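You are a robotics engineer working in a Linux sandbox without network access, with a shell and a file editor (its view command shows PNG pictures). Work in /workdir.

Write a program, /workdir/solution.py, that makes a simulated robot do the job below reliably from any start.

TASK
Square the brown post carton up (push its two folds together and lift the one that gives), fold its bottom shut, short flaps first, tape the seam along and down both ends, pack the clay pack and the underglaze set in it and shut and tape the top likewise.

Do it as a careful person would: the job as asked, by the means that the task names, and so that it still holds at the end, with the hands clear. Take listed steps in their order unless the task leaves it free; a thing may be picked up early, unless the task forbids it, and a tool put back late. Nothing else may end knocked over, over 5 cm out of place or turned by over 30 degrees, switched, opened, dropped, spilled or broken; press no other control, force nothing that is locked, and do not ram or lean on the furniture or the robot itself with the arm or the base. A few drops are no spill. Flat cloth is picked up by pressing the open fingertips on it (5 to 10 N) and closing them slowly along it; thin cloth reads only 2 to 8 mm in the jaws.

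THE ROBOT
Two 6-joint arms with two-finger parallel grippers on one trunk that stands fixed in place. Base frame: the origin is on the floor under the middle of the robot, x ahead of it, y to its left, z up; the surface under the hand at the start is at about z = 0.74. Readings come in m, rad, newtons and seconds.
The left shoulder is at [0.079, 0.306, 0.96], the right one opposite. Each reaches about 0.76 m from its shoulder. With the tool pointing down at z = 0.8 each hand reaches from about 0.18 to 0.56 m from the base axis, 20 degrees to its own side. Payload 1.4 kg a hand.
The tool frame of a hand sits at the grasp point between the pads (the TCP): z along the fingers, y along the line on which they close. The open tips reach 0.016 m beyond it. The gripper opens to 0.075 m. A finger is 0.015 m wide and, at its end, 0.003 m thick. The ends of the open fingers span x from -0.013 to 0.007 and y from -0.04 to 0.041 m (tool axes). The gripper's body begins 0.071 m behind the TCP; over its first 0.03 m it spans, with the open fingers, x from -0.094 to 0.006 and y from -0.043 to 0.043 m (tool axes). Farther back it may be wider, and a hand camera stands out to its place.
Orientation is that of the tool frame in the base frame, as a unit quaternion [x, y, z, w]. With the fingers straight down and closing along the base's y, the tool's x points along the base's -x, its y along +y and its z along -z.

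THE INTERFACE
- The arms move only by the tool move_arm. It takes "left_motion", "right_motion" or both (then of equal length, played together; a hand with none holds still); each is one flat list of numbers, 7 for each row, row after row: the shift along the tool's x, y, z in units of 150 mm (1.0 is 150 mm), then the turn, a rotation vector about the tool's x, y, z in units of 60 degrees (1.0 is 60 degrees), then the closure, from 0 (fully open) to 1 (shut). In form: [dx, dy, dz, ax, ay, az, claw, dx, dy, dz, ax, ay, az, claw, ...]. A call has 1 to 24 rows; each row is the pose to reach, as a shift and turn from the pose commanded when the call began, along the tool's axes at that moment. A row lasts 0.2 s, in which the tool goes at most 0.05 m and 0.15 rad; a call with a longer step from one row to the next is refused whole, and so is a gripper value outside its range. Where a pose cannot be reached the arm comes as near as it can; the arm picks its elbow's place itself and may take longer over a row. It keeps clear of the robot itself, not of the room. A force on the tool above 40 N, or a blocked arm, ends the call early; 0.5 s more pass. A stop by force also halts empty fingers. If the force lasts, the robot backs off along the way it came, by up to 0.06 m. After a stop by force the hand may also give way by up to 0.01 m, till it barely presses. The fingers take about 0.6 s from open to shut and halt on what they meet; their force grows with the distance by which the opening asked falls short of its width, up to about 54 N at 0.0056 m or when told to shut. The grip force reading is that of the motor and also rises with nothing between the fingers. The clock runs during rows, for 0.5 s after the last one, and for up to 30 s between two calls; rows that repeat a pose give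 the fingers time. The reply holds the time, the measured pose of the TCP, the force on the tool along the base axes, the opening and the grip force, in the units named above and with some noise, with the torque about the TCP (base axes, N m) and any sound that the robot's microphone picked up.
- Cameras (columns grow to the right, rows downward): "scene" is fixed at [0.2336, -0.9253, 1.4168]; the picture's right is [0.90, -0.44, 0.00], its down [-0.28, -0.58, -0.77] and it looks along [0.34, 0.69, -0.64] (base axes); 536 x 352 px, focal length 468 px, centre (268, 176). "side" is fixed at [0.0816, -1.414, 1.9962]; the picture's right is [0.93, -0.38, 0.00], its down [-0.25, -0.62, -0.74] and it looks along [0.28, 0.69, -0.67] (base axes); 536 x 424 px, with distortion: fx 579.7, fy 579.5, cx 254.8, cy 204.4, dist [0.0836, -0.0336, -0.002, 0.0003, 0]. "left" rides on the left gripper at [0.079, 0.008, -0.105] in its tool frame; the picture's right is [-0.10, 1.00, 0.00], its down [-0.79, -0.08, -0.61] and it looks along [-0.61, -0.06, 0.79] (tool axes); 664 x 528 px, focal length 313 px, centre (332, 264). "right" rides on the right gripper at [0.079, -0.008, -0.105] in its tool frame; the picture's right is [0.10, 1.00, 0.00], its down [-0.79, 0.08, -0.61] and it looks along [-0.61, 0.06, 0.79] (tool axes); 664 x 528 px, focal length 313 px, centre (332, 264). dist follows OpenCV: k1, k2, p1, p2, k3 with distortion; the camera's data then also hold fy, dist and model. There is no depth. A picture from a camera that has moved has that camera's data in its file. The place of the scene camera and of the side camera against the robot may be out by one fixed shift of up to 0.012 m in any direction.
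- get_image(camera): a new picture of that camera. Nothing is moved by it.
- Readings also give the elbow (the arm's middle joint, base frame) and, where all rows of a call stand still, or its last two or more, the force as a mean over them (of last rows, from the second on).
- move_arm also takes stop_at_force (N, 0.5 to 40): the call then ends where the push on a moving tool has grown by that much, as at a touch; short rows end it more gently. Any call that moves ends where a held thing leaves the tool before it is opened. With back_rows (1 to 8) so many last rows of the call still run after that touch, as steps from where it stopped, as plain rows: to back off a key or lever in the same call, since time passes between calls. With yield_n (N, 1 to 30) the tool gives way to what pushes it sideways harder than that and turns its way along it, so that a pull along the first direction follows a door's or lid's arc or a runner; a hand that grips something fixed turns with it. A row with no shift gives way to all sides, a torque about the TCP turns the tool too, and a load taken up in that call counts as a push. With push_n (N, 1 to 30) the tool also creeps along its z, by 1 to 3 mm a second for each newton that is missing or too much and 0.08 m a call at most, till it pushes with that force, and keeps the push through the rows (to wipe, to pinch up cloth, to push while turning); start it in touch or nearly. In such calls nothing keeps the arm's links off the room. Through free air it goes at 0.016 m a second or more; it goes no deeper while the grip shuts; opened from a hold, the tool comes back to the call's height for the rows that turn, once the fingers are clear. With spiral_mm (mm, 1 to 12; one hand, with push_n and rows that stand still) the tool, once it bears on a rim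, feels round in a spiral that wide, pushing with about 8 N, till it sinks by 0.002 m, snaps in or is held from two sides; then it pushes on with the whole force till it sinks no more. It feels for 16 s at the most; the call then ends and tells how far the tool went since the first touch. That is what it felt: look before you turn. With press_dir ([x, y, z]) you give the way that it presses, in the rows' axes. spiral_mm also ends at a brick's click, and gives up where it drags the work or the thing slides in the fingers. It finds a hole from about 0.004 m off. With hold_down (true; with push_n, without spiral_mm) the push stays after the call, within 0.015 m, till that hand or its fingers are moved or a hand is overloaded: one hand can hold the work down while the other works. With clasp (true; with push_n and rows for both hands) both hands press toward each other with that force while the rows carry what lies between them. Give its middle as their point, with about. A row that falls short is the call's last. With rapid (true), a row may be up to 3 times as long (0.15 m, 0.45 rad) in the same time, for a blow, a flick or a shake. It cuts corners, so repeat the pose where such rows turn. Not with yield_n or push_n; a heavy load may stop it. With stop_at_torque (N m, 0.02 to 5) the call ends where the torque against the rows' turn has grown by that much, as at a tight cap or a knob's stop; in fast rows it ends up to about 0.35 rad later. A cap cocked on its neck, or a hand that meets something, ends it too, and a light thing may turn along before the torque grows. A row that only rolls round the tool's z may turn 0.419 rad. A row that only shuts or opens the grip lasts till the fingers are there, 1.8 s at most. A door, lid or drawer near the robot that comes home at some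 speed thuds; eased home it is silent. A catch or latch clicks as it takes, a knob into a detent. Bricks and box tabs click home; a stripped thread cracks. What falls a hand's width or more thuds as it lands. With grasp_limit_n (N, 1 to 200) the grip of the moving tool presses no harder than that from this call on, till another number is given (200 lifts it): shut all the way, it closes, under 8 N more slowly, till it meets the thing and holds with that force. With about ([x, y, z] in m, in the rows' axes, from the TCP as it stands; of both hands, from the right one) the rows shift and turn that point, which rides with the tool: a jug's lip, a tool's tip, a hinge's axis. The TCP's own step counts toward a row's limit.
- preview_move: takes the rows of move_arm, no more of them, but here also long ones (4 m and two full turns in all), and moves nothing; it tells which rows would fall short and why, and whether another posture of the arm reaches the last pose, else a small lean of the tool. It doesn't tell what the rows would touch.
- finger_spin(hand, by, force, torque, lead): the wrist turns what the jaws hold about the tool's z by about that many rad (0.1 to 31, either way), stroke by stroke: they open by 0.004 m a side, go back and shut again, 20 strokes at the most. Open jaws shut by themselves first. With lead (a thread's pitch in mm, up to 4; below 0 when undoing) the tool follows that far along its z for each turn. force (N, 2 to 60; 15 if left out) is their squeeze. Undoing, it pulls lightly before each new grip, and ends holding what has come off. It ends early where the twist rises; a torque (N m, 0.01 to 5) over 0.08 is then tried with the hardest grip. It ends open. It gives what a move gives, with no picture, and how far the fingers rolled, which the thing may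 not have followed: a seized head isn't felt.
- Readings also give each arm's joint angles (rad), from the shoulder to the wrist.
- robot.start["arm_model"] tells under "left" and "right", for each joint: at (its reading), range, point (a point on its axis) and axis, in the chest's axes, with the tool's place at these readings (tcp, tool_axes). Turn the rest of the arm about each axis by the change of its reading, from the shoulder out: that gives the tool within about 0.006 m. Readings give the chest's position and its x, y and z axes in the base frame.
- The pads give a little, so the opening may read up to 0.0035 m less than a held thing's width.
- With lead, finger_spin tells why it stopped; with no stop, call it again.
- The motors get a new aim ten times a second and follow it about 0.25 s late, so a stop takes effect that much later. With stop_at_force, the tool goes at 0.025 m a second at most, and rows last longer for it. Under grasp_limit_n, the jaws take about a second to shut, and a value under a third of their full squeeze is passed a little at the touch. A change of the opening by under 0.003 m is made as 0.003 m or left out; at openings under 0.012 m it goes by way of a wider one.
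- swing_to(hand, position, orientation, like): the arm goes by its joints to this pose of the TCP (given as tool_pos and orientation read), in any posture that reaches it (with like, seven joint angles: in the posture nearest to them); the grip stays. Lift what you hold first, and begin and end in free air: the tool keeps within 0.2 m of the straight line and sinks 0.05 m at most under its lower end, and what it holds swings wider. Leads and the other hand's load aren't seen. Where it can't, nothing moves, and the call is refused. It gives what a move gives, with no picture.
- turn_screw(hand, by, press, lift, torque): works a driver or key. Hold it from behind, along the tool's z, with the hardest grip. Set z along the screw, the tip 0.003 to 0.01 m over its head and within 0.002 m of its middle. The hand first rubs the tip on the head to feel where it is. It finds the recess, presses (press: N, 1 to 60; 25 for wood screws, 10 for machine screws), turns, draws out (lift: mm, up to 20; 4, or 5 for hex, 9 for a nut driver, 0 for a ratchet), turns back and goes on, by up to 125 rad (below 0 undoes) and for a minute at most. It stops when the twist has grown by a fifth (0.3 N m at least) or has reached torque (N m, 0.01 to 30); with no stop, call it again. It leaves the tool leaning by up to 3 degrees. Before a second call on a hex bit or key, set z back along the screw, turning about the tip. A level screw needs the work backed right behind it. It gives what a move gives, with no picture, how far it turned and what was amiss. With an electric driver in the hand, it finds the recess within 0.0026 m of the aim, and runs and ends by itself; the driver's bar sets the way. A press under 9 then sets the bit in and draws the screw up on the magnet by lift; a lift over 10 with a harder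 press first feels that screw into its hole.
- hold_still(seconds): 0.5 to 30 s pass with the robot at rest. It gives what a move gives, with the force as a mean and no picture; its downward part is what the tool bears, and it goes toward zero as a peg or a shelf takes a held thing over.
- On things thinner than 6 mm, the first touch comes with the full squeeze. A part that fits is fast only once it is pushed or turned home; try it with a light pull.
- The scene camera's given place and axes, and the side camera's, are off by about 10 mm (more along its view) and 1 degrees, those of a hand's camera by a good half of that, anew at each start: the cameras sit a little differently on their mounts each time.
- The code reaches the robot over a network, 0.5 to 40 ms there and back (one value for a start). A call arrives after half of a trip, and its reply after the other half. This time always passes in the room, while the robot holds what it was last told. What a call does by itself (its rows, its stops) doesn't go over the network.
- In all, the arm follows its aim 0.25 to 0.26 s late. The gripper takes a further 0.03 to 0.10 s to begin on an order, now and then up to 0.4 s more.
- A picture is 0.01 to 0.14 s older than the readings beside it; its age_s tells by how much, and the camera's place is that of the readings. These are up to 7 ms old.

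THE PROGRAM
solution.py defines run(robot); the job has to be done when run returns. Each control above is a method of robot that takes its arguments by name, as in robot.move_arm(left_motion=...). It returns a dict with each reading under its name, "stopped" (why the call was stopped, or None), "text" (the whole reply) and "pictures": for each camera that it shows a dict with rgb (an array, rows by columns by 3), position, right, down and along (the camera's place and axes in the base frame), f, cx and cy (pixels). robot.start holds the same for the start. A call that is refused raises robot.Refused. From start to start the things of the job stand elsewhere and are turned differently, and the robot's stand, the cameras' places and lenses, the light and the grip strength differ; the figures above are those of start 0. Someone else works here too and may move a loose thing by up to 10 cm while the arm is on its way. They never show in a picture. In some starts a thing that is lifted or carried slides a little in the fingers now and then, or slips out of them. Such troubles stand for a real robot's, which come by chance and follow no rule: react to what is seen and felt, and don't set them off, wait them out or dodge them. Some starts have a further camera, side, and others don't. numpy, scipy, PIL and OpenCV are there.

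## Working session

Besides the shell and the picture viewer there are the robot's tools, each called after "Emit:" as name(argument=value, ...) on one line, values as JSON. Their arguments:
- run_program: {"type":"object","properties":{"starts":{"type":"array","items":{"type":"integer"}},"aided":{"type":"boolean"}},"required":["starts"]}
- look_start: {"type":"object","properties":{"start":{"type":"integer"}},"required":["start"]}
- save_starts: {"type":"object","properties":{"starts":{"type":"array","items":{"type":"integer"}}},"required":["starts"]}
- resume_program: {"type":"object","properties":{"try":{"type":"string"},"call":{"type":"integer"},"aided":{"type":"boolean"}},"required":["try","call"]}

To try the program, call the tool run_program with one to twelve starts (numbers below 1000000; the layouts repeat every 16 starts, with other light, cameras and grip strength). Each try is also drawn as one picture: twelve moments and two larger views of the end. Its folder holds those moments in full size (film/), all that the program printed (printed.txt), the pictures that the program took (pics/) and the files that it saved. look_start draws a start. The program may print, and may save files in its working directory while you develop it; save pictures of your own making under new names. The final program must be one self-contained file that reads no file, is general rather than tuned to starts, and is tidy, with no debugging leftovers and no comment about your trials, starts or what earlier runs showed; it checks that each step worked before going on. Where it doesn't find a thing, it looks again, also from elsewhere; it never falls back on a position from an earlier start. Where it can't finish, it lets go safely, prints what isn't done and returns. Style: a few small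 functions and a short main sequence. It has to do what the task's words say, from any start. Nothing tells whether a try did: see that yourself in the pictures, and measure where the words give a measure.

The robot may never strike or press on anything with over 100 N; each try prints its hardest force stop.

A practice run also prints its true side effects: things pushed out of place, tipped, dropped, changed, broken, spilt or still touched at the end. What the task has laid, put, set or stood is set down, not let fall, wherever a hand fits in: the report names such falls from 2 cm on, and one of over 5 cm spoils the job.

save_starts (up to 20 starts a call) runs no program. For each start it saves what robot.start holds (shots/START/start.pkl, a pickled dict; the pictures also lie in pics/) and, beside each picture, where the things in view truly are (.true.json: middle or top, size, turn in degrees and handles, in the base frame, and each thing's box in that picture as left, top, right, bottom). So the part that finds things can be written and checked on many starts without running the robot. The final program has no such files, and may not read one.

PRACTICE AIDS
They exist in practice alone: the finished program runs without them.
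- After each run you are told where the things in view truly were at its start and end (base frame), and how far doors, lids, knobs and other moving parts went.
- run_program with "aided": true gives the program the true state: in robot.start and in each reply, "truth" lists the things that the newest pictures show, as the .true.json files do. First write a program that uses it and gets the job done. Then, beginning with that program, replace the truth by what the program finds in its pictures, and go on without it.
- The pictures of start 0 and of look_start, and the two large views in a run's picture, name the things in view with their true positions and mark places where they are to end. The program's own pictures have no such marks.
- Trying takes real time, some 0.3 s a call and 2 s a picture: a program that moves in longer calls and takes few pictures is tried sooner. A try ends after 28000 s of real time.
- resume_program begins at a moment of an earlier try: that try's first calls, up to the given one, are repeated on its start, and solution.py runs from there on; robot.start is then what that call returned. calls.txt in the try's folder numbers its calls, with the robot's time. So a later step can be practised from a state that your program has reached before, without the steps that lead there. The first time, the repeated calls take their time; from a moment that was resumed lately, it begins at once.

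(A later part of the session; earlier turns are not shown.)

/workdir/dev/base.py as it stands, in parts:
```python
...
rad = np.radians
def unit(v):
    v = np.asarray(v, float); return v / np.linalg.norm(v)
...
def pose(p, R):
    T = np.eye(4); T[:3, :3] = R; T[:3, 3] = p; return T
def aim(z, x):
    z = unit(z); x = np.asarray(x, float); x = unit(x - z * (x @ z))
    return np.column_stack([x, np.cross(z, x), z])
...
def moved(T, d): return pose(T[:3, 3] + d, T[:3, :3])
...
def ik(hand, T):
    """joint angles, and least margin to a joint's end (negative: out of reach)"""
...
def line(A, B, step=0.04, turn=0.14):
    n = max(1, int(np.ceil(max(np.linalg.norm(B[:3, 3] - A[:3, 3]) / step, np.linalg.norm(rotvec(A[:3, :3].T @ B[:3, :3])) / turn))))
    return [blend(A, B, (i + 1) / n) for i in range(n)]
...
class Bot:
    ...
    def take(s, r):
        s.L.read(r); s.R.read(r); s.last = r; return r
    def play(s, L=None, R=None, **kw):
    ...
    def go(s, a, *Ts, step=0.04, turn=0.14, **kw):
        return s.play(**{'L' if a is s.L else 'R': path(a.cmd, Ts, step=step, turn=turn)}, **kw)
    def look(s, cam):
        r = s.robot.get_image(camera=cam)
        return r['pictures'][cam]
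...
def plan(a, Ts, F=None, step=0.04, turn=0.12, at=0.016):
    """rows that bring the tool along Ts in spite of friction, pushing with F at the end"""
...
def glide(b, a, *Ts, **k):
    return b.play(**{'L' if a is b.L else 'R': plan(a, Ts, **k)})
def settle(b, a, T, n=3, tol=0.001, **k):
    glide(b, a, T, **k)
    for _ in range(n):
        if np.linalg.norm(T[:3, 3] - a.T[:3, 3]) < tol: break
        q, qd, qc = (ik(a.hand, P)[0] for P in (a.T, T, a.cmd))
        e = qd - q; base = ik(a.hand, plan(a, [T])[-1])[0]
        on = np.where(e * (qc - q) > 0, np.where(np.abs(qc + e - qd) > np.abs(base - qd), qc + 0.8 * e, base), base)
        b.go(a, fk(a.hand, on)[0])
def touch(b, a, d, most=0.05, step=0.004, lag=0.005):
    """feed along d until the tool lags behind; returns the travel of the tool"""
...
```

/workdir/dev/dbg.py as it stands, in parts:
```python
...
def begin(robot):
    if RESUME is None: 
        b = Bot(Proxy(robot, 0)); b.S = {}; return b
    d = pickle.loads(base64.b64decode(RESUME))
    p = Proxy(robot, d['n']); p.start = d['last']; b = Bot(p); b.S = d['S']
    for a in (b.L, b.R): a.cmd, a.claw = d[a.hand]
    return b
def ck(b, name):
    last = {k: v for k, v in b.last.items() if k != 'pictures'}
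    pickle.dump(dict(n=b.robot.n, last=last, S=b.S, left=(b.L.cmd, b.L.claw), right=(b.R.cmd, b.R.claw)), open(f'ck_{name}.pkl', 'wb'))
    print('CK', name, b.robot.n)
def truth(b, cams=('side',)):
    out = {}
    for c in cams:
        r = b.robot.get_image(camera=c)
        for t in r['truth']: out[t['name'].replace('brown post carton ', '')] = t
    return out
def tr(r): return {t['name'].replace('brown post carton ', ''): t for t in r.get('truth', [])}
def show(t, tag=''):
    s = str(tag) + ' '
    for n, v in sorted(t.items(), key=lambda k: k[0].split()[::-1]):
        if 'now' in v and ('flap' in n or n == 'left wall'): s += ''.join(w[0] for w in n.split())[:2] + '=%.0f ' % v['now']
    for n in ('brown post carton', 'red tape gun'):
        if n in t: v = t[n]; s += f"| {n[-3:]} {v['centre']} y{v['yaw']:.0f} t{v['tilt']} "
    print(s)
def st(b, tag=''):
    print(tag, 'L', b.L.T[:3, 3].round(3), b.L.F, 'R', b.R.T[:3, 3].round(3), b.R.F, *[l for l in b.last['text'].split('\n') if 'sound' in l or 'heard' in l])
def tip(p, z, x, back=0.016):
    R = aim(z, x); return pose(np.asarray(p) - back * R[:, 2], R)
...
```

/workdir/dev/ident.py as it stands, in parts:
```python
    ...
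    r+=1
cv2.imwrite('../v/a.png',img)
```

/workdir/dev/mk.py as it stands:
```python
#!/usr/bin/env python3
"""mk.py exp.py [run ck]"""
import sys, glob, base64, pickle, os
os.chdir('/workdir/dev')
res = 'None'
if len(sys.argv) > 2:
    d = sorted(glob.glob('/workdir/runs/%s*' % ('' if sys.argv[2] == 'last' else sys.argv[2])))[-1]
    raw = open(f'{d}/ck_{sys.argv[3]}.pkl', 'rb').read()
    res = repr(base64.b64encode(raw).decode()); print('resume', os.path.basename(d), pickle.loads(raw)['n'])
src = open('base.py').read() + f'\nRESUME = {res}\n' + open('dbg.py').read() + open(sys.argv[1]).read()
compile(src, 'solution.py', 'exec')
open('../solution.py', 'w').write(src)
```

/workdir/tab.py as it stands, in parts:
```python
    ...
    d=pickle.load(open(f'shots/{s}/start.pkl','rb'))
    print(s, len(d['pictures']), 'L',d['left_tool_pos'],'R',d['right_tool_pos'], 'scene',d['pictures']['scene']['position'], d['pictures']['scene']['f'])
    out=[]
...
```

```bash
cd /workdir/dev; cat > e5.py <<'E'
def run(robot):
    b = begin(robot); R, L = b.R, b.L
    c, u, v, zl0, zr0 = (b.S[k] for k in ('c', 'u', 'v', 'zl0', 'zr0'))
    c = np.array([0.505, -0.064, 0.74])
    zr = unit(0.3 * v - 0.55 * u - 0.75 * Z)
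    Tr = lambda p: tip(p, zr, -v)
    def arc(th):
        t = rad(th)
        return Tr(c + 0.11 * u + 0.15 * (np.cos(t) * u + np.sin(t) * Z) + 0.003 * Z + (-0.012 * u - 0.016 * Z) * np.cos(t) - 0.025 * Z * np.sin(t))
    glide(b, R, arc(20), arc(27), step=0.01); st(b); show(truth(b, ['scene']))
    T = L.T.copy()
    glide(b, L, moved(T, 0.007 * Z), moved(T, 0.007 * Z + 0.03 * v), step=0.015); st(b); show(truth(b, ['scene']), 'hop')
    glide(b, L, moved(T, 0.03 * v), F=-8 * Z); st(b); show(truth(b, ['scene']), 'pinned')
    for ths in ((30, 40), (50, 60), (70, 80, 90)):
        glide(b, R, *[arc(t) for t in ths], step=0.01); st(b, ths[-1]); show(truth(b, ['scene']))
    ck(b, 'b')
    T = R.T.copy()
    glide(b, R, *[arc(t) for t in (80, 70, 60, 50, 40)], step=0.01); show(truth(b, ['scene']), 'released')
    b.take(b.robot.hold_still(seconds=10)); show(truth(b, ['scene']), '10 s')
    glide(b, R, *[arc(t) for t in range(50, 111, 10)], step=0.01); st(b); show(truth(b, ['scene']), 'over')
    glide(b, R, *[arc(t) for t in range(110, 49, -10)], step=0.01); show(truth(b, ['scene']), 'released')
    b.take(b.robot.hold_still(seconds=10)); show(truth(b, ['scene', 'side']), '10 s')
    ck(b, 'c')
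E
./mk.py e5.py 008 a
```

```text
resume 008_start4 43
```

Emit:
resume_program(try="008_start4", call=43, aided=true)

```text
start 4: the program ran to its end; ended at 77 s after 23 calls; force stops 0; side effects: post carton front bottom is still touched; picture: runs/010_start4/film.png
truly, at the start (base frame, m): brown post carton middle [0.503, -0.067, 0.742], turned -91.0 degrees; clay pack middle [0.441, 0.291, 0.757], turned -136.0 degrees; brown post carton inside top [0.459, -0.066, 0.818], turned -91.0 degrees; underglaze set middle [0.432, 0.163, 0.758], turned 16.0 degrees; red tape gun middle [0.511, -0.511, 0.769], turned 27.0 degrees; brown post carton left bottom flap middle [0.419, -0.03, 0.748], turned to 0.0 degrees (shut 90.0, open 0.0); brown post carton front bottom flap middle [0.415, -0.065, 0.742], turned to 0.0 degrees (shut 90.0, open 0.0); brown post carton left wall middle [0.504, -0.032, 0.748], turned to 2.0 degrees (shut 90.0, open 0.0); brown post carton right bottom flap middle [0.414, -0.25, 0.744], turned to -0.0 degrees (shut 90.0, open 0.0); brown post carton back bottom flap middle [0.411, -0.215, 0.751], turned to 0.0 degrees (shut 90.0, open 0.0); brown post carton right wall middle [0.499, -0.252, 0.744], turned to 2.0 degrees (shut 90.0, open 0.0); brown post carton left top flap middle [0.589, -0.034, 0.748], turned to 0.0 degrees (shut 90.0, open 0.0); brown post carton back wall middle [0.5, -0.217, 0.751], turned to 178.0 degrees (shut 90.0, open 0.0); brown post carton front top flap middle [0.592, -0.069, 0.742], turned to 0.0 degrees (shut 90.0, open 0.0); cloths class drawer middle [0.434, -0.892, 1.005], slid to 0.0 (shut 0.0, open 0.176); kidneys class drawer middle [0.434, -0.892, 0.897], slid to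 0.0 (shut 0.0, open 0.176)
truly, at the end (base frame, m): brown post carton middle [0.531, -0.052, 0.742], turned -91.0 degrees; clay pack middle [0.441, 0.291, 0.757], turned -136.0 degrees; brown post carton inside top [0.487, -0.051, 0.819], turned -91.0 degrees; underglaze set middle [0.432, 0.163, 0.758], turned 16.0 degrees; brown post carton front bottom flap middle [0.443, -0.05, 0.742], turned to -0.1 degrees (shut 90.0, open 0.0); brown post carton left bottom flap middle [0.447, -0.015, 0.748], turned to -0.2 degrees (shut 90.0, open 0.0); brown post carton right wall middle [0.529, -0.237, 0.744], turned to 2.0 degrees (shut 90.0, open 0.0); brown post carton right bottom flap middle [0.444, -0.235, 0.744], turned to 0.0 degrees (shut 90.0, open 0.0); brown post carton back wall middle [0.529, -0.202, 0.751], turned to 178.0 degrees (shut 90.0, open 0.0); brown post carton back bottom flap middle [0.44, -0.2, 0.751], turned to -0.3 degrees (shut 90.0, open 0.0); brown post carton left wall middle [0.532, -0.017, 0.748], turned to 2.0 degrees (shut 90.0, open 0.0); brown post carton right top flap middle [0.614, -0.238, 0.744], turned to 0.2 degrees (shut 90.0, open 0.0); brown post carton back top flap middle [0.618, -0.203, 0.751], turned to 0.0 degrees (shut 90.0, open 0.0); brown post carton front top flap middle [0.62, -0.053, 0.742], turned to 0.4 degrees (shut 90.0, open 0.0); brown post carton left top flap middle [0.617, -0.018, 0.748], turned to 0.0 degrees (shut 90.0, open 0.0); red tape gun middle [0.511, -0.511, 0.769], turned 27.0 degrees
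truly, parts that move: brown post carton left bottom flap turns from 90 (shut) to 0 (open) degrees: 0 at the start, -0.3 to 0.1 on the way, -0.2 at the end; brown post carton front bottom flap turns from 90 (shut) to 0 (open) degrees: 0 at the start, -0.1 to 0 on the way, -0.1 at the end; brown post carton left wall turns from 90 (shut) to 0 (open) degrees: 2 at the start, 2 to 12.3 on the way, 2 at the end; brown post carton right bottom flap turns from 90 (shut) to 0 (open) degrees: -0 at the start, -0 to -0 on the way, 0 at the end; brown post carton back bottom flap turns from 90 (shut) to 0 (open) degrees: 0 at the start, -0.4 to 0 on the way, -0.3 at the end; brown post carton right wall turns from 90 (shut) to 0 (open) degrees: 2 at the start, 2 to 12.3 on the way, 2 at the end; brown post carton left top flap turns from 90 (shut) to 0 (open) degrees: 0 at the start, 0 to 0 on the way, 0 at the end; brown post carton back wall turns from 90 (shut) to 0 (open) degrees: 178 at the start, 167.7 to 178 on the way, 178 at the end
 L [ 0.377 -0.079  0.757] [-1.7  0.4  7. ] R [ 0.501 -0.324  0.788] [ 4.7 -4.9 -3.5]
 bb=0 fb=-0 lb=0 rb=-0 bt=0 ft=0 lt=0 rt=-0 lw=12 | ton [0.506, -0.06, 0.749] y-89 t3 | gun [0.511, -0.511, 0.769] y27 t0 
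 L [ 0.403 -0.073  0.761] [-2.3  1.3  0.9] R [ 0.495 -0.31   0.791] [ 2.6 -1.4 -1. ]
hop bb=-0 fb=-0 lb=-0 rb=0 bt=0 ft=0 lt=0 lw=2 | ton [0.531, -0.051, 0.742] y-91 t0 | gun [0.511, -0.511, 0.769] y27 t0 
 L [ 0.401 -0.073  0.756] [-3.3  3.  11.1] R [ 0.495 -0.31   0.792] [ 1.7 -1.2 -0.4]
pinned bb=-0 fb=-0 lb=-0 rb=0 bt=0 ft=0 lt=0 lw=2 | ton [0.531, -0.052, 0.742] y-91 t0 | gun [0.511, -0.511, 0.769] y27 t0 
40 L [ 0.401 -0.073  0.756] [-3.8  2.9 10. ] R [ 0.495 -0.288  0.819] [ 3.1 -0.4  0. ]
 bb=-0 fb=-0 lb=-0 rb=0 bt=0 ft=0 lt=0 lw=2 | ton [0.531, -0.052, 0.742] y-91 t0 | gun [0.511, -0.511, 0.769] y27 t0 
60 L [ 0.401 -0.073  0.756] [-3.8  3.  10.7] R [ 0.495 -0.252  0.853] [ 3.7 -1.  -0.6]
 bb=-0 fb=-0 lb=-0 rb=0 bt=0 ft=0 lt=0 lw=2 | ton [0.531, -0.052, 0.742] y-91 t0 | gun [0.511, -0.511, 0.769] y27 t0 
90 L [ 0.401 -0.073  0.756] [-3.4  1.5  9.6] R [ 0.497 -0.182  0.877] [ 4.8 -0.7 -1.2]
 bb=-0 fb=-0 lb=-0 rb=0 bt=0 ft=0 lt=0 lw=2 | ton [0.531, -0.052, 0.742] y-91 t0 | gun [0.511, -0.511, 0.769] y27 t0 
CK b 55
released bb=-0 fb=-0 lb=-0 rb=0 bt=0 ft=0 lt=0 lw=2 | ton [0.531, -0.052, 0.742] y-91 t0 | gun [0.511, -0.511, 0.769] y27 t0 
10 s bb=-0 fb=-0 lb=-0 rb=0 bt=0 ft=0 lt=0 lw=2 | ton [0.531, -0.052, 0.742] y-91 t0 | gun [0.511, -0.511, 0.769] y27 t0 
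 L [ 0.401 -0.074  0.756] [-2.4  1.9 10.6] R [ 0.496 -0.136  0.876] [-2.7  0.   0.3]
over bb=-0 fb=-0 lb=-0 rb=0 bt=0 ft=0 lt=0 lw=2 | ton [0.531, -0.052, 0.742] y-91 t0 | gun [0.511, -0.511, 0.769] y27 t0 
released bb=-0 fb=-0 lb=-0 rb=0 bt=0 ft=0 lt=0 lw=2 | ton [0.531, -0.052, 0.742] y-91 t0 | gun [0.511, -0.511, 0.769] y27 t0 
10 s bb=-0 fb=-0 lb=-0 rb=0 bt=0 ft=0 lt=0 lw=2 | ton [0.531, -0.052, 0.742] y-91 t0 | gun [0.511, -0.511, 0.769] y27 t0 
CK c 66
```

```bash
cd /workdir/dev; cat > e6.py <<'E'
def run(robot):
    b = begin(robot); R, L = b.R, b.L
    # right camera looks toward +y at the left gripper
    TR = pose([0.36, -0.10, 1.02], aim([0.1, 0.55, -0.83], [0, -1, -0.5]))
    print(ik('right', TR))
    k = 0
    for claw in (1.0, 0.0):
      for x in (-X, Y, -Y):
        L.claw = claw
        TL = pose([0.36, 0.10, 0.90], aim(-Z + 0.0 * X, x))
        b.play(L=plan(L, [TL]), R=plan(R, [TR])); b.go(L, L.cmd)
        p = b.look('right'); pickle.dump((p, L.T), open(f'g{k}.pkl', 'wb')); k += 1
E
python3 - <<'E'
from base import *
TR = pose([0.36, -0.10, 1.02], aim([0.1, 0.55, -0.83], [0, -1, -0.5]))
print(ik('right',TR)); print(TR[:3,:3]@[0.079,0,-0.105]+TR[:3,3], TR[:3,:3]@[-.61,0,.79])
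for x in (-X,Y,-Y): print(ik('left',pose([0.36, 0.10, 0.90], aim(-Z + 0.0 * X, x))))
E
```

```text
(array([ 0.4746,  0.0724,  1.6299,  1.0502,  1.1116, -0.9862]), np.float64(0.48584623445319153))
[ 0.3505 -0.2236  1.0635] [ 0.0715  0.9431 -0.3189]
(array([0.5266, 0.5169, 1.4904, 1.1343, 1.5708, 0.5266]), np.float64(0.40171786403760956))
(array([ 0.6828,  0.4735,  1.5558,  1.1123,  1.5708, -0.888 ]), np.float64(0.4237496291411511))
(array([0.4795, 0.2938, 1.8082, 1.0396, 1.5708, 2.0503]), np.float64(0.008684381212507475))
```

```bash
cd /workdir/dev; cat > e6.py <<'E'
def run(robot):
    b = begin(robot); R, L = b.R, b.L
    TR = pose([0.36, -0.02, 0.98], aim([0.0, 0.7, -0.7], [0, -1, -0.5]))
    k = 0
    for claw in (1.0, 0.0):
      for x in (-X, Y):
        L.claw = claw
        TL = pose([0.36, 0.14, 0.90], aim(-Z + 0.0 * X, x))
        b.play(L=plan(L, [TL]), R=plan(R, [TR])); b.go(L, L.cmd)
        p = b.look('right'); pickle.dump((p, L.T), open(f'g{k}.pkl', 'wb')); k += 1
E
./mk.py e6.py
cat > vg.py <<'E'
from base import *
import pickle,glob
d=sorted(glob.glob('../runs/*'))[-1]
out=[]
for k in range(4):
    p,T=pickle.load(open(f'{d}/g{k}.pkl','rb'))
    ax=0 if k%2==0 else 1
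    s=2600.; W,H=780,760
    a,z=np.meshgrid((np.arange(W)-W/2)/s, 0.03-(H-np.arange(H))/s)
    P=np.zeros((H,W,3)); P[...,ax]=a; P[...,2]=z
    if ax==1: P[...,0]=-0.01
    P=P@T[:3,:3].T+T[:3,3]-p['position']
    u=p['cx']+p['f']*(P@p['right'])/(P@p['along']); v=p['cy']+p['f']*(P@p['down'])/(P@p['along'])
    im=cv2.remap(p['rgb'][...,::-1].copy(),u.astype('f'),v.astype('f'),cv2.INTER_CUBIC)
    im=(255*(im/255.)**0.6).astype(np.uint8)
    for g in np.arange(-0.14,0.15,0.02):
        x=int(W/2+g*s); cv2.line(im,(x,0),(x,H),(0,255,255) if abs(g)<1e-6 else (255,200,0),1); cv2.putText(im,'%d'%round(g*1000),(x+2,H-5),0,0.45,(0,255,255))
    for g in np.arange(-0.26,0.03,0.02):
        y=int(H+(g-0.03)*s); cv2.line(im,(0,y),(W,y),(0,255,255) if abs(g)<1e-6 else (255,200,0),1); cv2.putText(im,'%d'%round(g*1000),(2,y-2),0,0.45,(0,255,255))
    out.append(im)
cv2.imwrite('../v/a.png',np.vstack([np.hstack(out[:2]),np.hstack(out[2:])]))
E
```

```text
(no output)
```

Emit:
run_program(starts=[13])

```text
start 13: the program ran to its end; ended at 17 s after 12 calls; force stops 0; side effects: none; picture: runs/011_start13/film.png
truly, at the start (base frame, m): brown post carton middle [0.395, -0.012, 0.742], turned -85.0 degrees; clay pack middle [0.42, 0.187, 0.757], turned 137.0 degrees; brown post carton inside top [0.351, -0.016, 0.818], turned -85.0 degrees; underglaze set middle [0.554, 0.132, 0.758], turned -10.0 degrees; brown post carton back bottom flap middle [0.32, -0.169, 0.751], turned to 0.0 degrees (shut 90.0, open 0.0); brown post carton front bottom flap middle [0.307, -0.02, 0.742], turned to 0.0 degrees (shut 90.0, open 0.0); brown post carton left bottom flap middle [0.308, 0.016, 0.748], turned to 0.0 degrees (shut 90.0, open 0.0); brown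 post carton left wall middle [0.392, 0.023, 0.748], turned to 2.0 degrees (shut 90.0, open 0.0); brown post carton right bottom flap middle [0.328, -0.204, 0.744], turned to -0.0 degrees (shut 90.0, open 0.0); brown post carton back wall middle [0.409, -0.161, 0.751], turned to 178.0 degrees (shut 90.0, open 0.0); brown post carton right wall middle [0.412, -0.196, 0.744], turned to 2.0 degrees (shut 90.0, open 0.0); brown post carton left top flap middle [0.477, 0.031, 0.748], turned to 0.0 degrees (shut 90.0, open 0.0); brown post carton front top flap middle [0.484, -0.004, 0.742], turned to 0.0 degrees (shut 90.0, open 0.0); brown post carton back top flap middle [0.497, -0.153, 0.751], turned to 0.0 degrees (shut 90.0, open 0.0); brown post carton right top flap middle [0.497, -0.188, 0.744], turned to -0.0 degrees (shut 90.0, open 0.0)
truly, at the end (base frame, m): brown post carton middle [0.395, -0.012, 0.742], turned -85.0 degrees; clay pack middle [0.42, 0.187, 0.757], turned 137.0 degrees; brown post carton inside top [0.351, -0.016, 0.818], turned -85.0 degrees; underglaze set middle [0.554, 0.132, 0.758], turned -10.0 degrees; brown post carton left wall middle [0.392, 0.023, 0.748], turned to 2.0 degrees (shut 90.0, open 0.0); brown post carton left bottom flap middle [0.308, 0.016, 0.748], turned to 0.0 degrees (shut 90.0, open 0.0); brown post carton left top flap middle [0.477, 0.031, 0.748], turned to 0.0 degrees (shut 90.0, open 0.0); brown post carton front bottom flap middle [0.307, -0.02, 0.742], turned to 0.0 degrees (shut 90.0, open 0.0); brown post carton front top flap middle [0.484, -0.004, 0.742], turned to 0.0 degrees (shut 90.0, open 0.0); brown post carton back wall middle [0.409, -0.161, 0.751], turned to 178.0 degrees (shut 90.0, open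 0.0); brown post carton back bottom flap middle [0.32, -0.169, 0.751], turned to 0.0 degrees (shut 90.0, open 0.0); brown post carton back top flap middle [0.497, -0.153, 0.751], turned to 0.0 degrees (shut 90.0, open 0.0); brown post carton right wall middle [0.412, -0.196, 0.744], turned to 2.0 degrees (shut 90.0, open 0.0); brown post carton right bottom flap middle [0.328, -0.204, 0.744], turned to -0.0 degrees (shut 90.0, open 0.0); brown post carton right top flap middle [0.497, -0.188, 0.744], turned to -0.0 degrees (shut 90.0, open 0.0)
truly, parts that move: brown post carton back bottom flap turns from 90 (shut) to 0 (open) degrees: 0 at the start, 0 to 0 on the way, 0 at the end; brown post carton front bottom flap turns from 90 (shut) to 0 (open) degrees: 0 at the start, 0 to 0 on the way, 0 at the end; brown post carton left bottom flap turns from 90 (shut) to 0 (open) degrees: 0 at the start, 0 to 0 on the way, 0 at the end; brown post carton left wall turns from 90 (shut) to 0 (open) degrees: 2 at the start, 2 to 2 on the way, 2 at the end; brown post carton right bottom flap turns from 90 (shut) to 0 (open) degrees: -0 at the start, -0 to -0 on the way, -0 at the end; brown post carton back wall turns from 90 (shut) to 0 (open) degrees: 178 at the start, 178 to 178 on the way, 178 at the end; brown post carton right wall turns from 90 (shut) to 0 (open) degrees: 2 at the start, 2 to 2 on the way, 2 at the end; brown post carton left top flap turns from 90 (shut) to 0 (open) degrees: 0 at the start, 0 to 0 on the way, 0 at the end
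```

```bash
cd /workdir/dev; python3 vg.py
```

```text
(no output)
```

View /workdir/v/a.png

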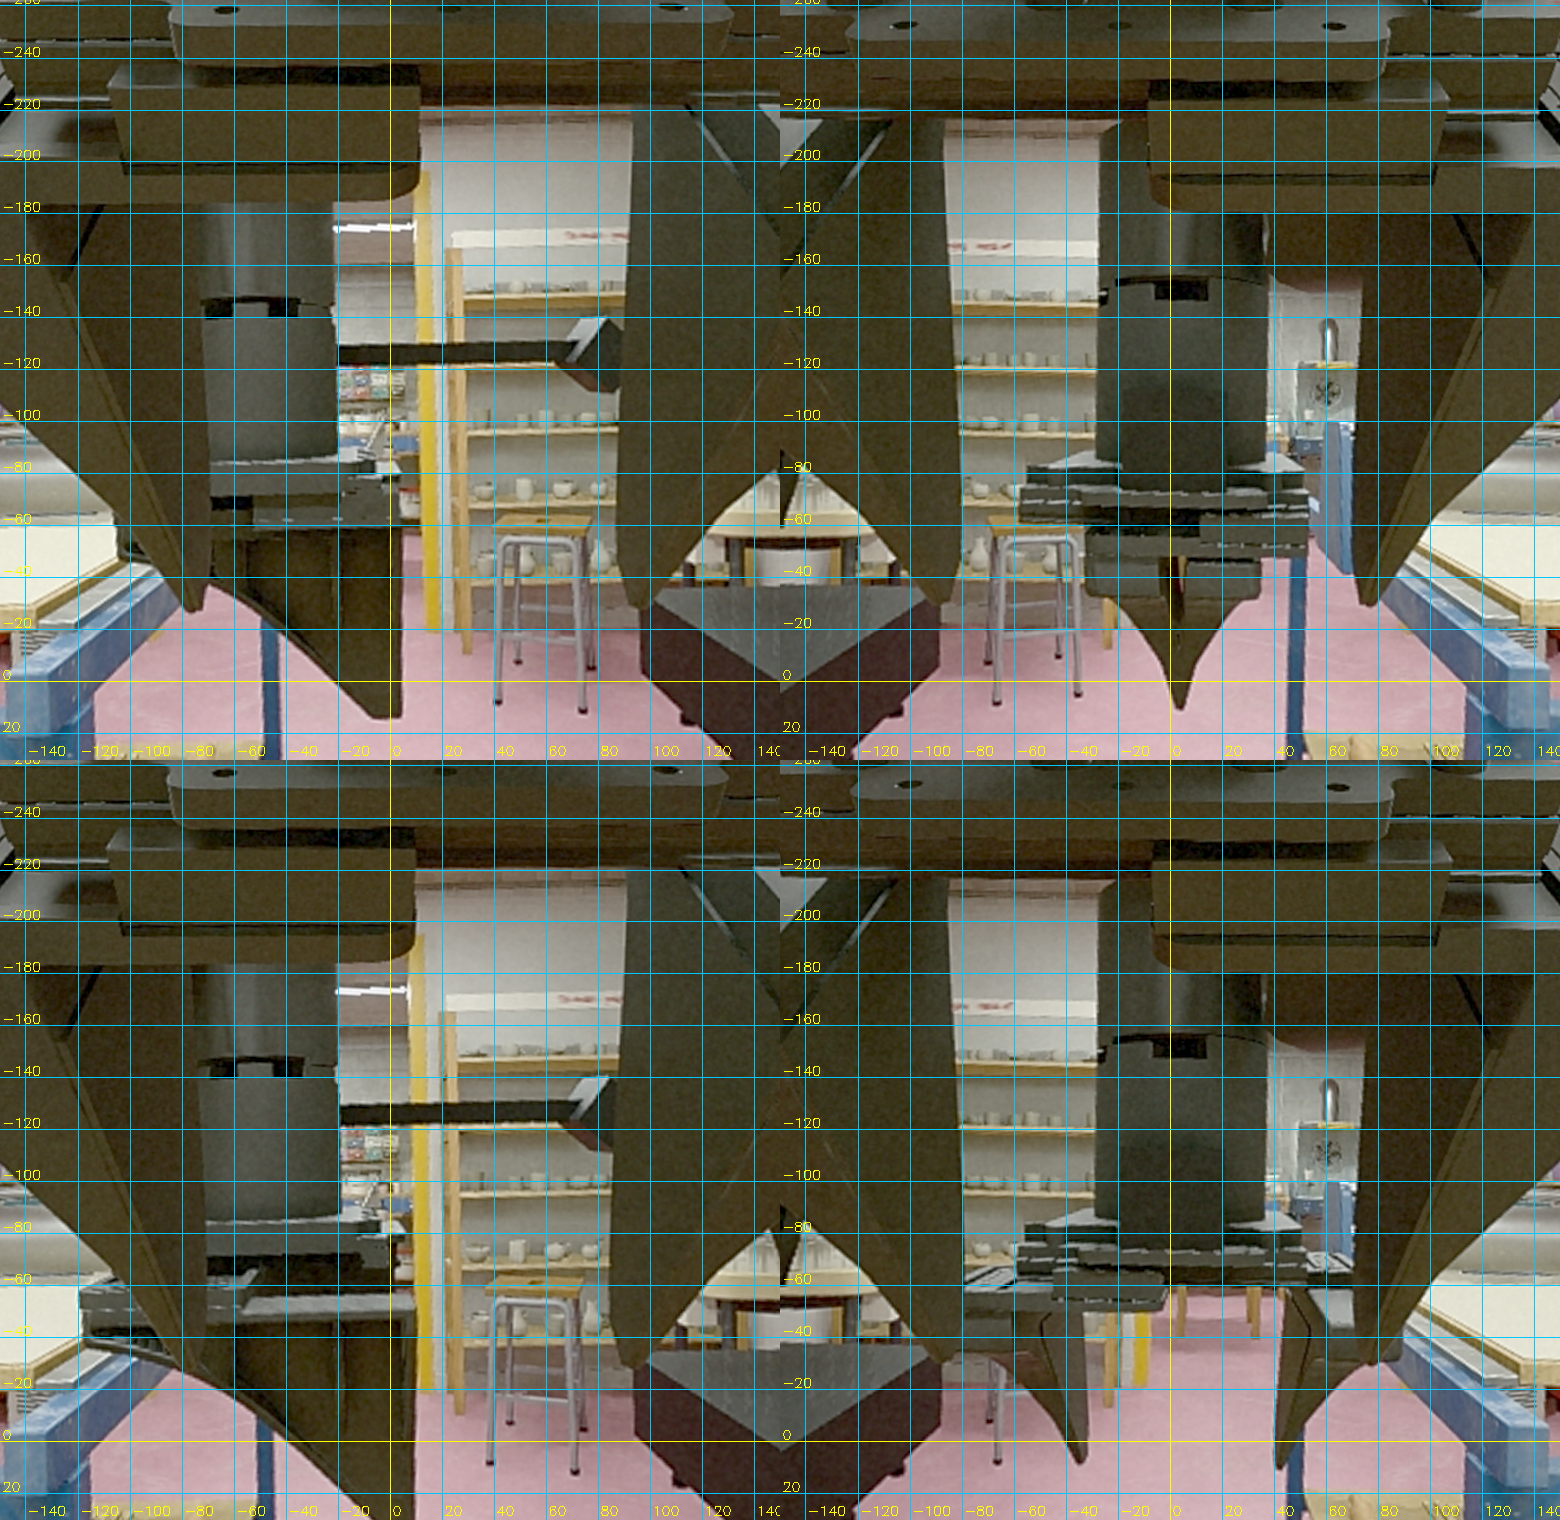

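```bash
cd /workdir/dev; cat > e3.py <<'E'
def run(robot):
    b = begin(robot); R, L = b.R, b.L
    t = tr(robot.start)['brown post carton']
    c = np.array(t['centre'][:2] + [0.74]); yaw = rad(t['yaw']); u = np.array([np.cos(yaw), np.sin(yaw), 0]); v = np.cross(Z, u)
    L.claw = R.claw = 1.0
    zl = unit(0.66 * v + 0.1 * u - 0.75 * Z); zr = unit(0.3 * v - 0.55 * u - 0.75 * Z)
    pl = c + 0.02 * u - 0.138 * v; pr = c + 0.275 * u - 0.03 * v
    Tl = lambda p: tip(p, zl, -u); Tr = lambda p: tip(p, zr, -v)
    b.play(L=plan(L, [Tl(pl + 0.15 * Z), Tl(pl + 0.025 * Z)]), R=plan(R, [Tr(pr + 0.15 * Z), Tr(pr + 0.025 * Z)])); st(b, 'above'); print(L.q)
    touch(b, L, -Z); zl0 = L.T[2, 3]
    touch(b, R, -Z); st(b, 'touch'); zr0 = R.T[2, 3]
    T = Tl(pl); T[2, 3] = zl0 + 0.0045
    for s in np.arange(0, 0.021, 0.005):
        G = moved(T, s * v); settle(b, L, G, 3)
    b.look('left'); show(truth(b, ['scene']))
    glide(b, L, moved(G, -0.003 * Z), F=-9 * Z); st(b, 'pin'); b.look('left'); print('height', L.T[2, 3] - zl0)
    T = Tr(pr); T[2, 3] = zr0 + 0.001; settle(b, R, T, 2)
    glide(b, R, moved(T, -0.03 * u), step=0.005); st(b, 'in')
    ck(b, 'a')
    def arc(th):
        t = rad(th)
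        return Tr(c + 0.11 * u - 0.03 * v + 0.15 * (np.cos(t) * u + np.sin(t) * Z) + 0.003 * Z + (-0.014 * u - 0.012 * Z) * np.cos(t) - 0.025 * Z * np.sin(t))
    for ths in ((10, 15), (20, 30), (40, 50, 60), (70, 80, 90)):
        glide(b, R, *[arc(t) for t in ths], step=0.008); st(b, ths[-1]); show(truth(b, ['scene']))
    b.look('left')
    b.S.update(c=c, u=u, v=v, zl0=zl0, zr0=zr0)
    ck(b, 'b')
    glide(b, R, *[arc(t) for t in (80, 70, 60, 50, 40)], step=0.01); show(truth(b, ['scene']), 'released')
    b.take(b.robot.hold_still(seconds=10)); show(truth(b, ['scene']), '10 s')
    glide(b, R, *[arc(t) for t in range(50, 121, 10)], step=0.01); st(b); show(truth(b, ['scene']), 'over')
    glide(b, R, *[arc(t) for t in range(110, 49, -10)], step=0.01); show(truth(b, ['scene']), 'released')
    b.take(b.robot.hold_still(seconds=10)); show(truth(b, ['scene', 'side']), '10 s')
    ck(b, 'c')
E
./mk.py e3.py
```

```text
(no output)
```

Emit:
run_program(starts=[4], aided=true)

```text
start 4: the program ran to its end; ended at 78 s after 61 calls; force stops 0; side effects: post carton front bottom is still touched; picture: runs/012_start4/film.png
truly, at the start (base frame, m): brown post carton middle [0.503, -0.067, 0.742], turned -91.0 degrees; clay pack middle [0.441, 0.291, 0.757], turned -136.0 degrees; brown post carton inside top [0.459, -0.066, 0.818], turned -91.0 degrees; underglaze set middle [0.432, 0.163, 0.758], turned 16.0 degrees; red tape gun middle [0.511, -0.511, 0.769], turned 27.0 degrees; brown post carton left bottom flap middle [0.419, -0.03, 0.748], turned to 0.0 degrees (shut 90.0, open 0.0); brown post carton front bottom flap middle [0.415, -0.065, 0.742], turned to 0.0 degrees (shut 90.0, open 0.0); brown post carton left wall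 middle [0.504, -0.032, 0.748], turned to 2.0 degrees (shut 90.0, open 0.0); brown post carton right bottom flap middle [0.414, -0.25, 0.744], turned to -0.0 degrees (shut 90.0, open 0.0); brown post carton back bottom flap middle [0.411, -0.215, 0.751], turned to 0.0 degrees (shut 90.0, open 0.0); brown post carton right wall middle [0.499, -0.252, 0.744], turned to 2.0 degrees (shut 90.0, open 0.0); brown post carton left top flap middle [0.589, -0.034, 0.748], turned to 0.0 degrees (shut 90.0, open 0.0); brown post carton back wall middle [0.5, -0.217, 0.751], turned to 178.0 degrees (shut 90.0, open 0.0); brown post carton front top flap middle [0.592, -0.069, 0.742], turned to 0.0 degrees (shut 90.0, open 0.0); cloths class drawer middle [0.434, -0.892, 1.005], slid to 0.0 (shut 0.0, open 0.176); kidneys class drawer middle [0.434, -0.892, 0.897], slid to 0.0 (shut 0.0, open 0.176)
truly, at the end (base frame, m): brown post carton middle [0.505, -0.054, 0.742], turned -88.0 degrees; clay pack middle [0.441, 0.291, 0.757], turned -136.0 degrees; brown post carton inside top [0.46, -0.055, 0.819], turned -88.0 degrees; underglaze set middle [0.432, 0.163, 0.758], turned 16.0 degrees; brown post carton front bottom flap middle [0.416, -0.057, 0.742], turned to -0.1 degrees (shut 90.0, open 0.0); brown post carton right bottom flap middle [0.425, -0.214, 0.801], turned to -0.0 degrees (shut 90.0, open 0.0); brown post carton right wall middle [0.51, -0.211, 0.802], turned to 51.9 degrees (shut 90.0, open 0.0); brown post carton left bottom flap middle [0.418, 0.009, 0.804], turned to -0.0 degrees (shut 90.0, open 0.0); brown post carton back bottom flap middle [0.419, -0.149, 0.864], turned to 0.0 degrees (shut 90.0, open 0.0); brown post carton back wall middle [0.508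, -0.146, 0.864], turned to 128.1 degrees (shut 90.0, open 0.0); brown post carton right top flap middle [0.595, -0.208, 0.801], turned to -0.0 degrees (shut 90.0, open 0.0); brown post carton left wall middle [0.502, 0.012, 0.804], turned to 51.9 degrees (shut 90.0, open 0.0); brown post carton back top flap middle [0.597, -0.143, 0.864], turned to 0.0 degrees (shut 90.0, open 0.0); brown post carton front top flap middle [0.593, -0.051, 0.742], turned to 0.0 degrees (shut 90.0, open 0.0); brown post carton left top flap middle [0.587, 0.015, 0.804], turned to 0.0 degrees (shut 90.0, open 0.0); red tape gun middle [0.511, -0.511, 0.769], turned 27.0 degrees
truly, parts that move: brown post carton left bottom flap turns from 90 (shut) to 0 (open) degrees: 0 at the start, 0 to 0 on the way, -0 at the end; brown post carton front bottom flap turns from 90 (shut) to 0 (open) degrees: 0 at the start, -0.1 to 0 on the way, -0.1 at the end; brown post carton left wall turns from 90 (shut) to 0 (open) degrees: 2 at the start, 2 to 115.5 on the way, 51.9 at the end; brown post carton right bottom flap turns from 90 (shut) to 0 (open) degrees: -0 at the start, -0 to -0 on the way, -0 at the end; brown post carton back bottom flap turns from 90 (shut) to 0 (open) degrees: 0 at the start, 0 to 0 on the way, 0 at the end; brown post carton right wall turns from 90 (shut) to 0 (open) degrees: 2 at the start, 2 to 115.5 on the way, 51.9 at the end; brown post carton left top flap turns from 90 (shut) to 0 (open) degrees: 0 at the start, 0 to 0 on the way, 0 at the end; brown post carton back wall turns from 90 (shut) to 0 (open) degrees: 178 at the start, 64.5 to 178 on the way, 128.1 at the end
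above L [ 0.353 -0.083  0.777] [ 0.7 -1.6  2. ] R [ 0.463 -0.35   0.776] [ 0.  -0.6  1.1]
[ 1.155  0.859  1.648  0.178  2.155 -0.613]
touch L [ 0.354 -0.084  0.752] [-2.5  2.6  3.3] R [ 0.462 -0.349  0.752] [ 0.6 -1.9  3.8]
 bb=0 fb=-0 lb=-0 rb=-0 bt=0 ft=0 lt=0 lw=2 | ton [0.505, -0.068, 0.742] y-91 t0 | gun [0.511, -0.511, 0.769] y27 t0 
pin L [ 0.371 -0.083  0.753] [-1.3  0.9  8.8] R [ 0.462 -0.348  0.751] [-1.3 -0.7  2.8]
height 0.0009000000000000119
in L [ 0.372 -0.083  0.753] [-1.2  1.5  9.4] R [ 0.464 -0.334  0.753] [ 1.8 -5.1  1.8]
CK a 41
15 L [ 0.372 -0.082  0.753] [-1.5  1.5  9.5] R [ 0.466 -0.332  0.77 ] [ 1.5 -4.2 -2.1]
 bb=0 fb=-0 lb=-0 rb=-0 bt=0 ft=0 lt=0 rt=-0 lw=8 | ton [0.505, -0.066, 0.742] y-91 t0 | gun [0.511, -0.511, 0.769] y27 t0 
30 L [ 0.372 -0.081  0.753] [-1.4  1.7  8.7] R [ 0.469 -0.322  0.798] [ 1.8 -4.3 -2.6]
 bb=0 fb=-0 lb=-0 rb=-0 bt=0 ft=0 lt=0 rt=-0 lw=19 | ton [0.505, -0.063, 0.742] y-90 t0 | gun [0.511, -0.511, 0.769] y27 t0 
60 L [ 0.372 -0.077  0.752] [-1.2  2.   9.9] R [ 0.475 -0.272  0.857] [ 3.  -4.1  0.6]
 bb=0 fb=-0 lb=-0 rb=-0 bt=0 ft=0 lt=0 rt=-0 lw=48 | ton [0.504, -0.054, 0.742] y-88 t0 | gun [0.511, -0.511, 0.769] y27 t0 
90 L [ 0.372 -0.077  0.752] [-0.7  0.6 10.6] R [ 0.468 -0.194  0.874] [ 1.5 -2.1 -0.6]
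 bb=0 fb=-0 lb=-0 rb=-0 bt=0 ft=0 lt=0 rt=-0 lw=81 | ton [0.504, -0.054, 0.742] y-88 t0 | gun [0.511, -0.511, 0.769] y27 t0 
CK b 50
released bb=0 fb=-0 lb=-0 rb=-0 bt=0 ft=0 lt=0 rt=-0 lw=37 | ton [0.504, -0.054, 0.742] y-88 t0 | gun [0.511, -0.511, 0.769] y27 t0 
10 s bb=0 fb=-0 lb=-0 rb=-0 bt=0 ft=0 lt=0 rt=-0 lw=37 | ton [0.505, -0.054, 0.742] y-88 t0 | gun [0.511, -0.511, 0.769] y27 t0 
 L [ 0.372 -0.077  0.752] [-0.4  1.5 10.1] R [ 0.467 -0.123  0.868] [-1.3 -1.3  1.5]
over bb=0 fb=-0 lb=-0 rb=-0 bt=0 ft=0 lt=0 rt=-0 lw=116 | ton [0.505, -0.054, 0.742] y-88 t0 
released bb=0 fb=-0 lb=-0 rb=-0 bt=0 ft=0 lt=0 rt=-0 lw=52 | ton [0.505, -0.054, 0.742] y-88 t0 | gun [0.511, -0.511, 0.769] y27 t0 
10 s bb=0 fb=-0 lb=-0 rb=-0 bt=0 ft=0 lt=0 rt=-0 lw=52 | ton [0.505, -0.054, 0.742] y-88 t0 | gun [0.511, -0.511, 0.769] y27 t0 
CK c 61
```

```bash
cd /workdir/dev; cat > e5.py <<'E'
def run(robot):
    b = begin(robot); R, L = b.R, b.L
    c = np.array([0.505, -0.054, 0.74]); yaw = rad(-88); u = np.array([np.cos(yaw), np.sin(yaw), 0]); v = np.cross(Z, u)
    zr = unit(0.3 * v - 0.55 * u - 0.75 * Z)
    Tr = lambda p: tip(p, zr, -v)
    def arc(th, r=0.125):
        t = rad(th)
        return Tr(c + 0.11 * u - 0.02 * v + r * (np.cos(t) * u + np.sin(t) * Z) + 0.003 * Z + 0.005 * (np.sin(t) * u - np.cos(t) * Z))
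    for top, wait in ((115, 20), (140, 0.5), (140, 20), (160, 0.5)):
        if top == 160:
            glide(b, R, *[arc(t) for t in range(70, 141, 10)], step=0.015)
            glide(b, L, moved(L.T, 0.01 * Z), moved(L.T, 0.06 * Z - 0.08 * v))
            glide(b, R, *[arc(t) for t in range(145, 166, 5)], step=0.015); st(b)
        else: glide(b, R, *[arc(t) for t in range(70, top + 1, 5)], step=0.015); st(b)
        b.take(b.robot.hold_still(seconds=wait)); show(truth(b, ['scene']), 'over %s %s' % (top, wait))
        glide(b, R, *[arc(t) for t in range(top, 44, -10)], step=0.02); show(truth(b, ['scene']), 'released')
    ck(b, 'd')
E
./mk.py e5.py 012 c
```

```text
resume 012_start4 61
```

Emit:
resume_program(try="012_start4", call=61, aided=true)

```text
start 4: the program ran to its end; ended at 158 s after 23 calls; force stops 0; side effects: none; picture: runs/013_start4/film.png
truly, at the start (base frame, m): brown post carton middle [0.503, -0.067, 0.742], turned -91.0 degrees; clay pack middle [0.441, 0.291, 0.757], turned -136.0 degrees; brown post carton inside top [0.459, -0.066, 0.818], turned -91.0 degrees; underglaze set middle [0.432, 0.163, 0.758], turned 16.0 degrees; red tape gun middle [0.511, -0.511, 0.769], turned 27.0 degrees; brown post carton left bottom flap middle [0.419, -0.03, 0.748], turned to 0.0 degrees (shut 90.0, open 0.0); brown post carton front bottom flap middle [0.415, -0.065, 0.742], turned to 0.0 degrees (shut 90.0, open 0.0); brown post carton left wall middle [0.504, -0.032, 0.748], turned to 2.0 degrees (shut 90.0, open 0.0); brown post carton right bottom flap middle [0.414, -0.25, 0.744], turned to -0.0 degrees (shut 90.0, open 0.0); brown post carton back bottom flap middle [0.411, -0.215, 0.751], turned to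 0.0 degrees (shut 90.0, open 0.0); brown post carton right wall middle [0.499, -0.252, 0.744], turned to 2.0 degrees (shut 90.0, open 0.0); brown post carton left top flap middle [0.589, -0.034, 0.748], turned to 0.0 degrees (shut 90.0, open 0.0); brown post carton back wall middle [0.5, -0.217, 0.751], turned to 178.0 degrees (shut 90.0, open 0.0); brown post carton front top flap middle [0.592, -0.069, 0.742], turned to 0.0 degrees (shut 90.0, open 0.0); cloths class drawer middle [0.434, -0.892, 1.005], slid to 0.0 (shut 0.0, open 0.176); kidneys class drawer middle [0.434, -0.892, 0.897], slid to 0.0 (shut 0.0, open 0.176)
truly, at the end (base frame, m): brown post carton middle [0.521, -0.009, 0.742], turned -89.0 degrees; clay pack middle [0.441, 0.291, 0.757], turned -136.0 degrees; brown post carton inside top [0.476, -0.01, 0.818], turned -89.0 degrees; underglaze set middle [0.432, 0.164, 0.758], turned 16.0 degrees; brown post carton right wall middle [0.523, -0.117, 0.819], turned to 92.5 degrees (shut 90.0, open 0.0); brown post carton right bottom flap middle [0.438, -0.119, 0.819], turned to -0.0 degrees (shut 90.0, open 0.0); brown post carton front bottom flap middle [0.432, -0.011, 0.742], turned to 0.1 degrees (shut 90.0, open 0.0); brown post carton back bottom flap middle [0.432, -0.004, 0.895], turned to 0.0 degrees (shut 90.0, open 0.0); brown post carton right top flap middle [0.608, -0.116, 0.819], turned to -0.0 degrees (shut 90.0, open 0.0); brown post carton left bottom flap middle [0.433, 0.104, 0.819], turned to 1.3 degrees (shut 90.0, open 0.0); red tape gun middle [0.511, -0.511, 0.769], turned 27.0 degrees; brown post carton back wall middle [0.52, -0.002, 0.895], turned to 87.5 degrees (shut 90.0, open 0.0); brown post carton back top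 flap middle [0.609, 0.0, 0.895], turned to 0.0 degrees (shut 90.0, open 0.0); brown post carton left wall middle [0.518, 0.106, 0.819], turned to 92.5 degrees (shut 90.0, open 0.0); brown post carton front top flap middle [0.609, -0.007, 0.742], turned to 0.1 degrees (shut 90.0, open 0.0); carton leaflet middle [0.826, -0.261, 0.873], turned -86.0 degrees
truly, parts that move: brown post carton left bottom flap turns from 90 (shut) to 0 (open) degrees: 0 at the start, 0 to 2.1 on the way, 1.3 at the end; brown post carton front bottom flap turns from 90 (shut) to 0 (open) degrees: 0 at the start, -0.1 to 0.1 on the way, 0.1 at the end; brown post carton left wall turns from 90 (shut) to 0 (open) degrees: 2 at the start, 2 to 135 on the way, 92.5 at the end; brown post carton right bottom flap turns from 90 (shut) to 0 (open) degrees: -0 at the start, -0 to -0 on the way, -0 at the end; brown post carton back bottom flap turns from 90 (shut) to 0 (open) degrees: 0 at the start, 0 to 0 on the way, 0 at the end; brown post carton right wall turns from 90 (shut) to 0 (open) degrees: 2 at the start, 2 to 135 on the way, 92.5 at the end; brown post carton left top flap turns from 90 (shut) to 0 (open) degrees: 0 at the start, 0 to 0 on the way, -0 at the end; brown post carton back wall turns from 90 (shut) to 0 (open) degrees: 178 at the start, 45 to 178 on the way, 87.5 at the end
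 L [ 0.372 -0.077  0.752] [-0.2  1.7 10.7] R [ 0.484 -0.129  0.87 ] [ 0.8 -0.8  1.3]
over 115 20 bb=0 fb=-0 lb=-0 rb=-0 bt=0 ft=0 lt=0 rt=-0 lw=112 | ton [0.505, -0.054, 0.742] y-88 t0 
released bb=0 fb=-0 lb=-0 rb=-0 bt=0 ft=0 lt=0 rt=-0 lw=61 | ton [0.505, -0.054, 0.742] y-88 t0 | gun [0.511, -0.511, 0.769] y27 t0 
 L [ 0.372 -0.077  0.752] [-1.8  1.1 10. ] R [ 0.484 -0.086  0.845] [ 0.2 -2.3  3.4]
over 140 0.5 bb=0 fb=-0 lb=-0 rb=-0 bt=0 ft=0 lt=0 rt=-0 lw=135 | ton [0.505, -0.053, 0.742] y-88 t0 
released bb=0 fb=-0 lb=-0 rb=-0 bt=0 ft=0 lt=0 rt=-0 lw=82 | ton [0.505, -0.053, 0.742] y-88 t0 | gun [0.511, -0.511, 0.769] y27 t0 
 L [ 0.373 -0.077  0.752] [-1.1  1.2 10.5] R [ 0.482 -0.086  0.845] [ 0.3 -2.3  3.9]
over 140 20 bb=0 fb=-0 lb=-0 rb=-0 bt=0 ft=0 lt=-0 rt=-0 lw=135 | ton [0.505, -0.053, 0.742] y-88 t0 
released bb=0 fb=-0 lb=-0 rb=-0 bt=0 ft=0 lt=-0 rt=-0 lw=92 | ton [0.505, -0.053, 0.742] y-88 t0 | gun [0.511, -0.511, 0.769] y27 t0 
 L [ 0.292 -0.079  0.809] [ 1.4 -2.  -1.1] R [ 0.499 -0.045  0.84 ] [-3.9 -4.9 12.2]
over 160 0.5 bb=0 fb=0 lb=2 rb=-0 bt=0 ft=0 lt=-0 rt=-0 lw=135 | ton [0.524, -0.009, 0.742] y-88 t0 
released bb=0 fb=0 lb=1 rb=-0 bt=0 ft=0 rt=-0 lw=92 | ton [0.521, -0.009, 0.742] y-89 t0 | gun [0.511, -0.511, 0.769] y27 t0 
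CK d 84
```

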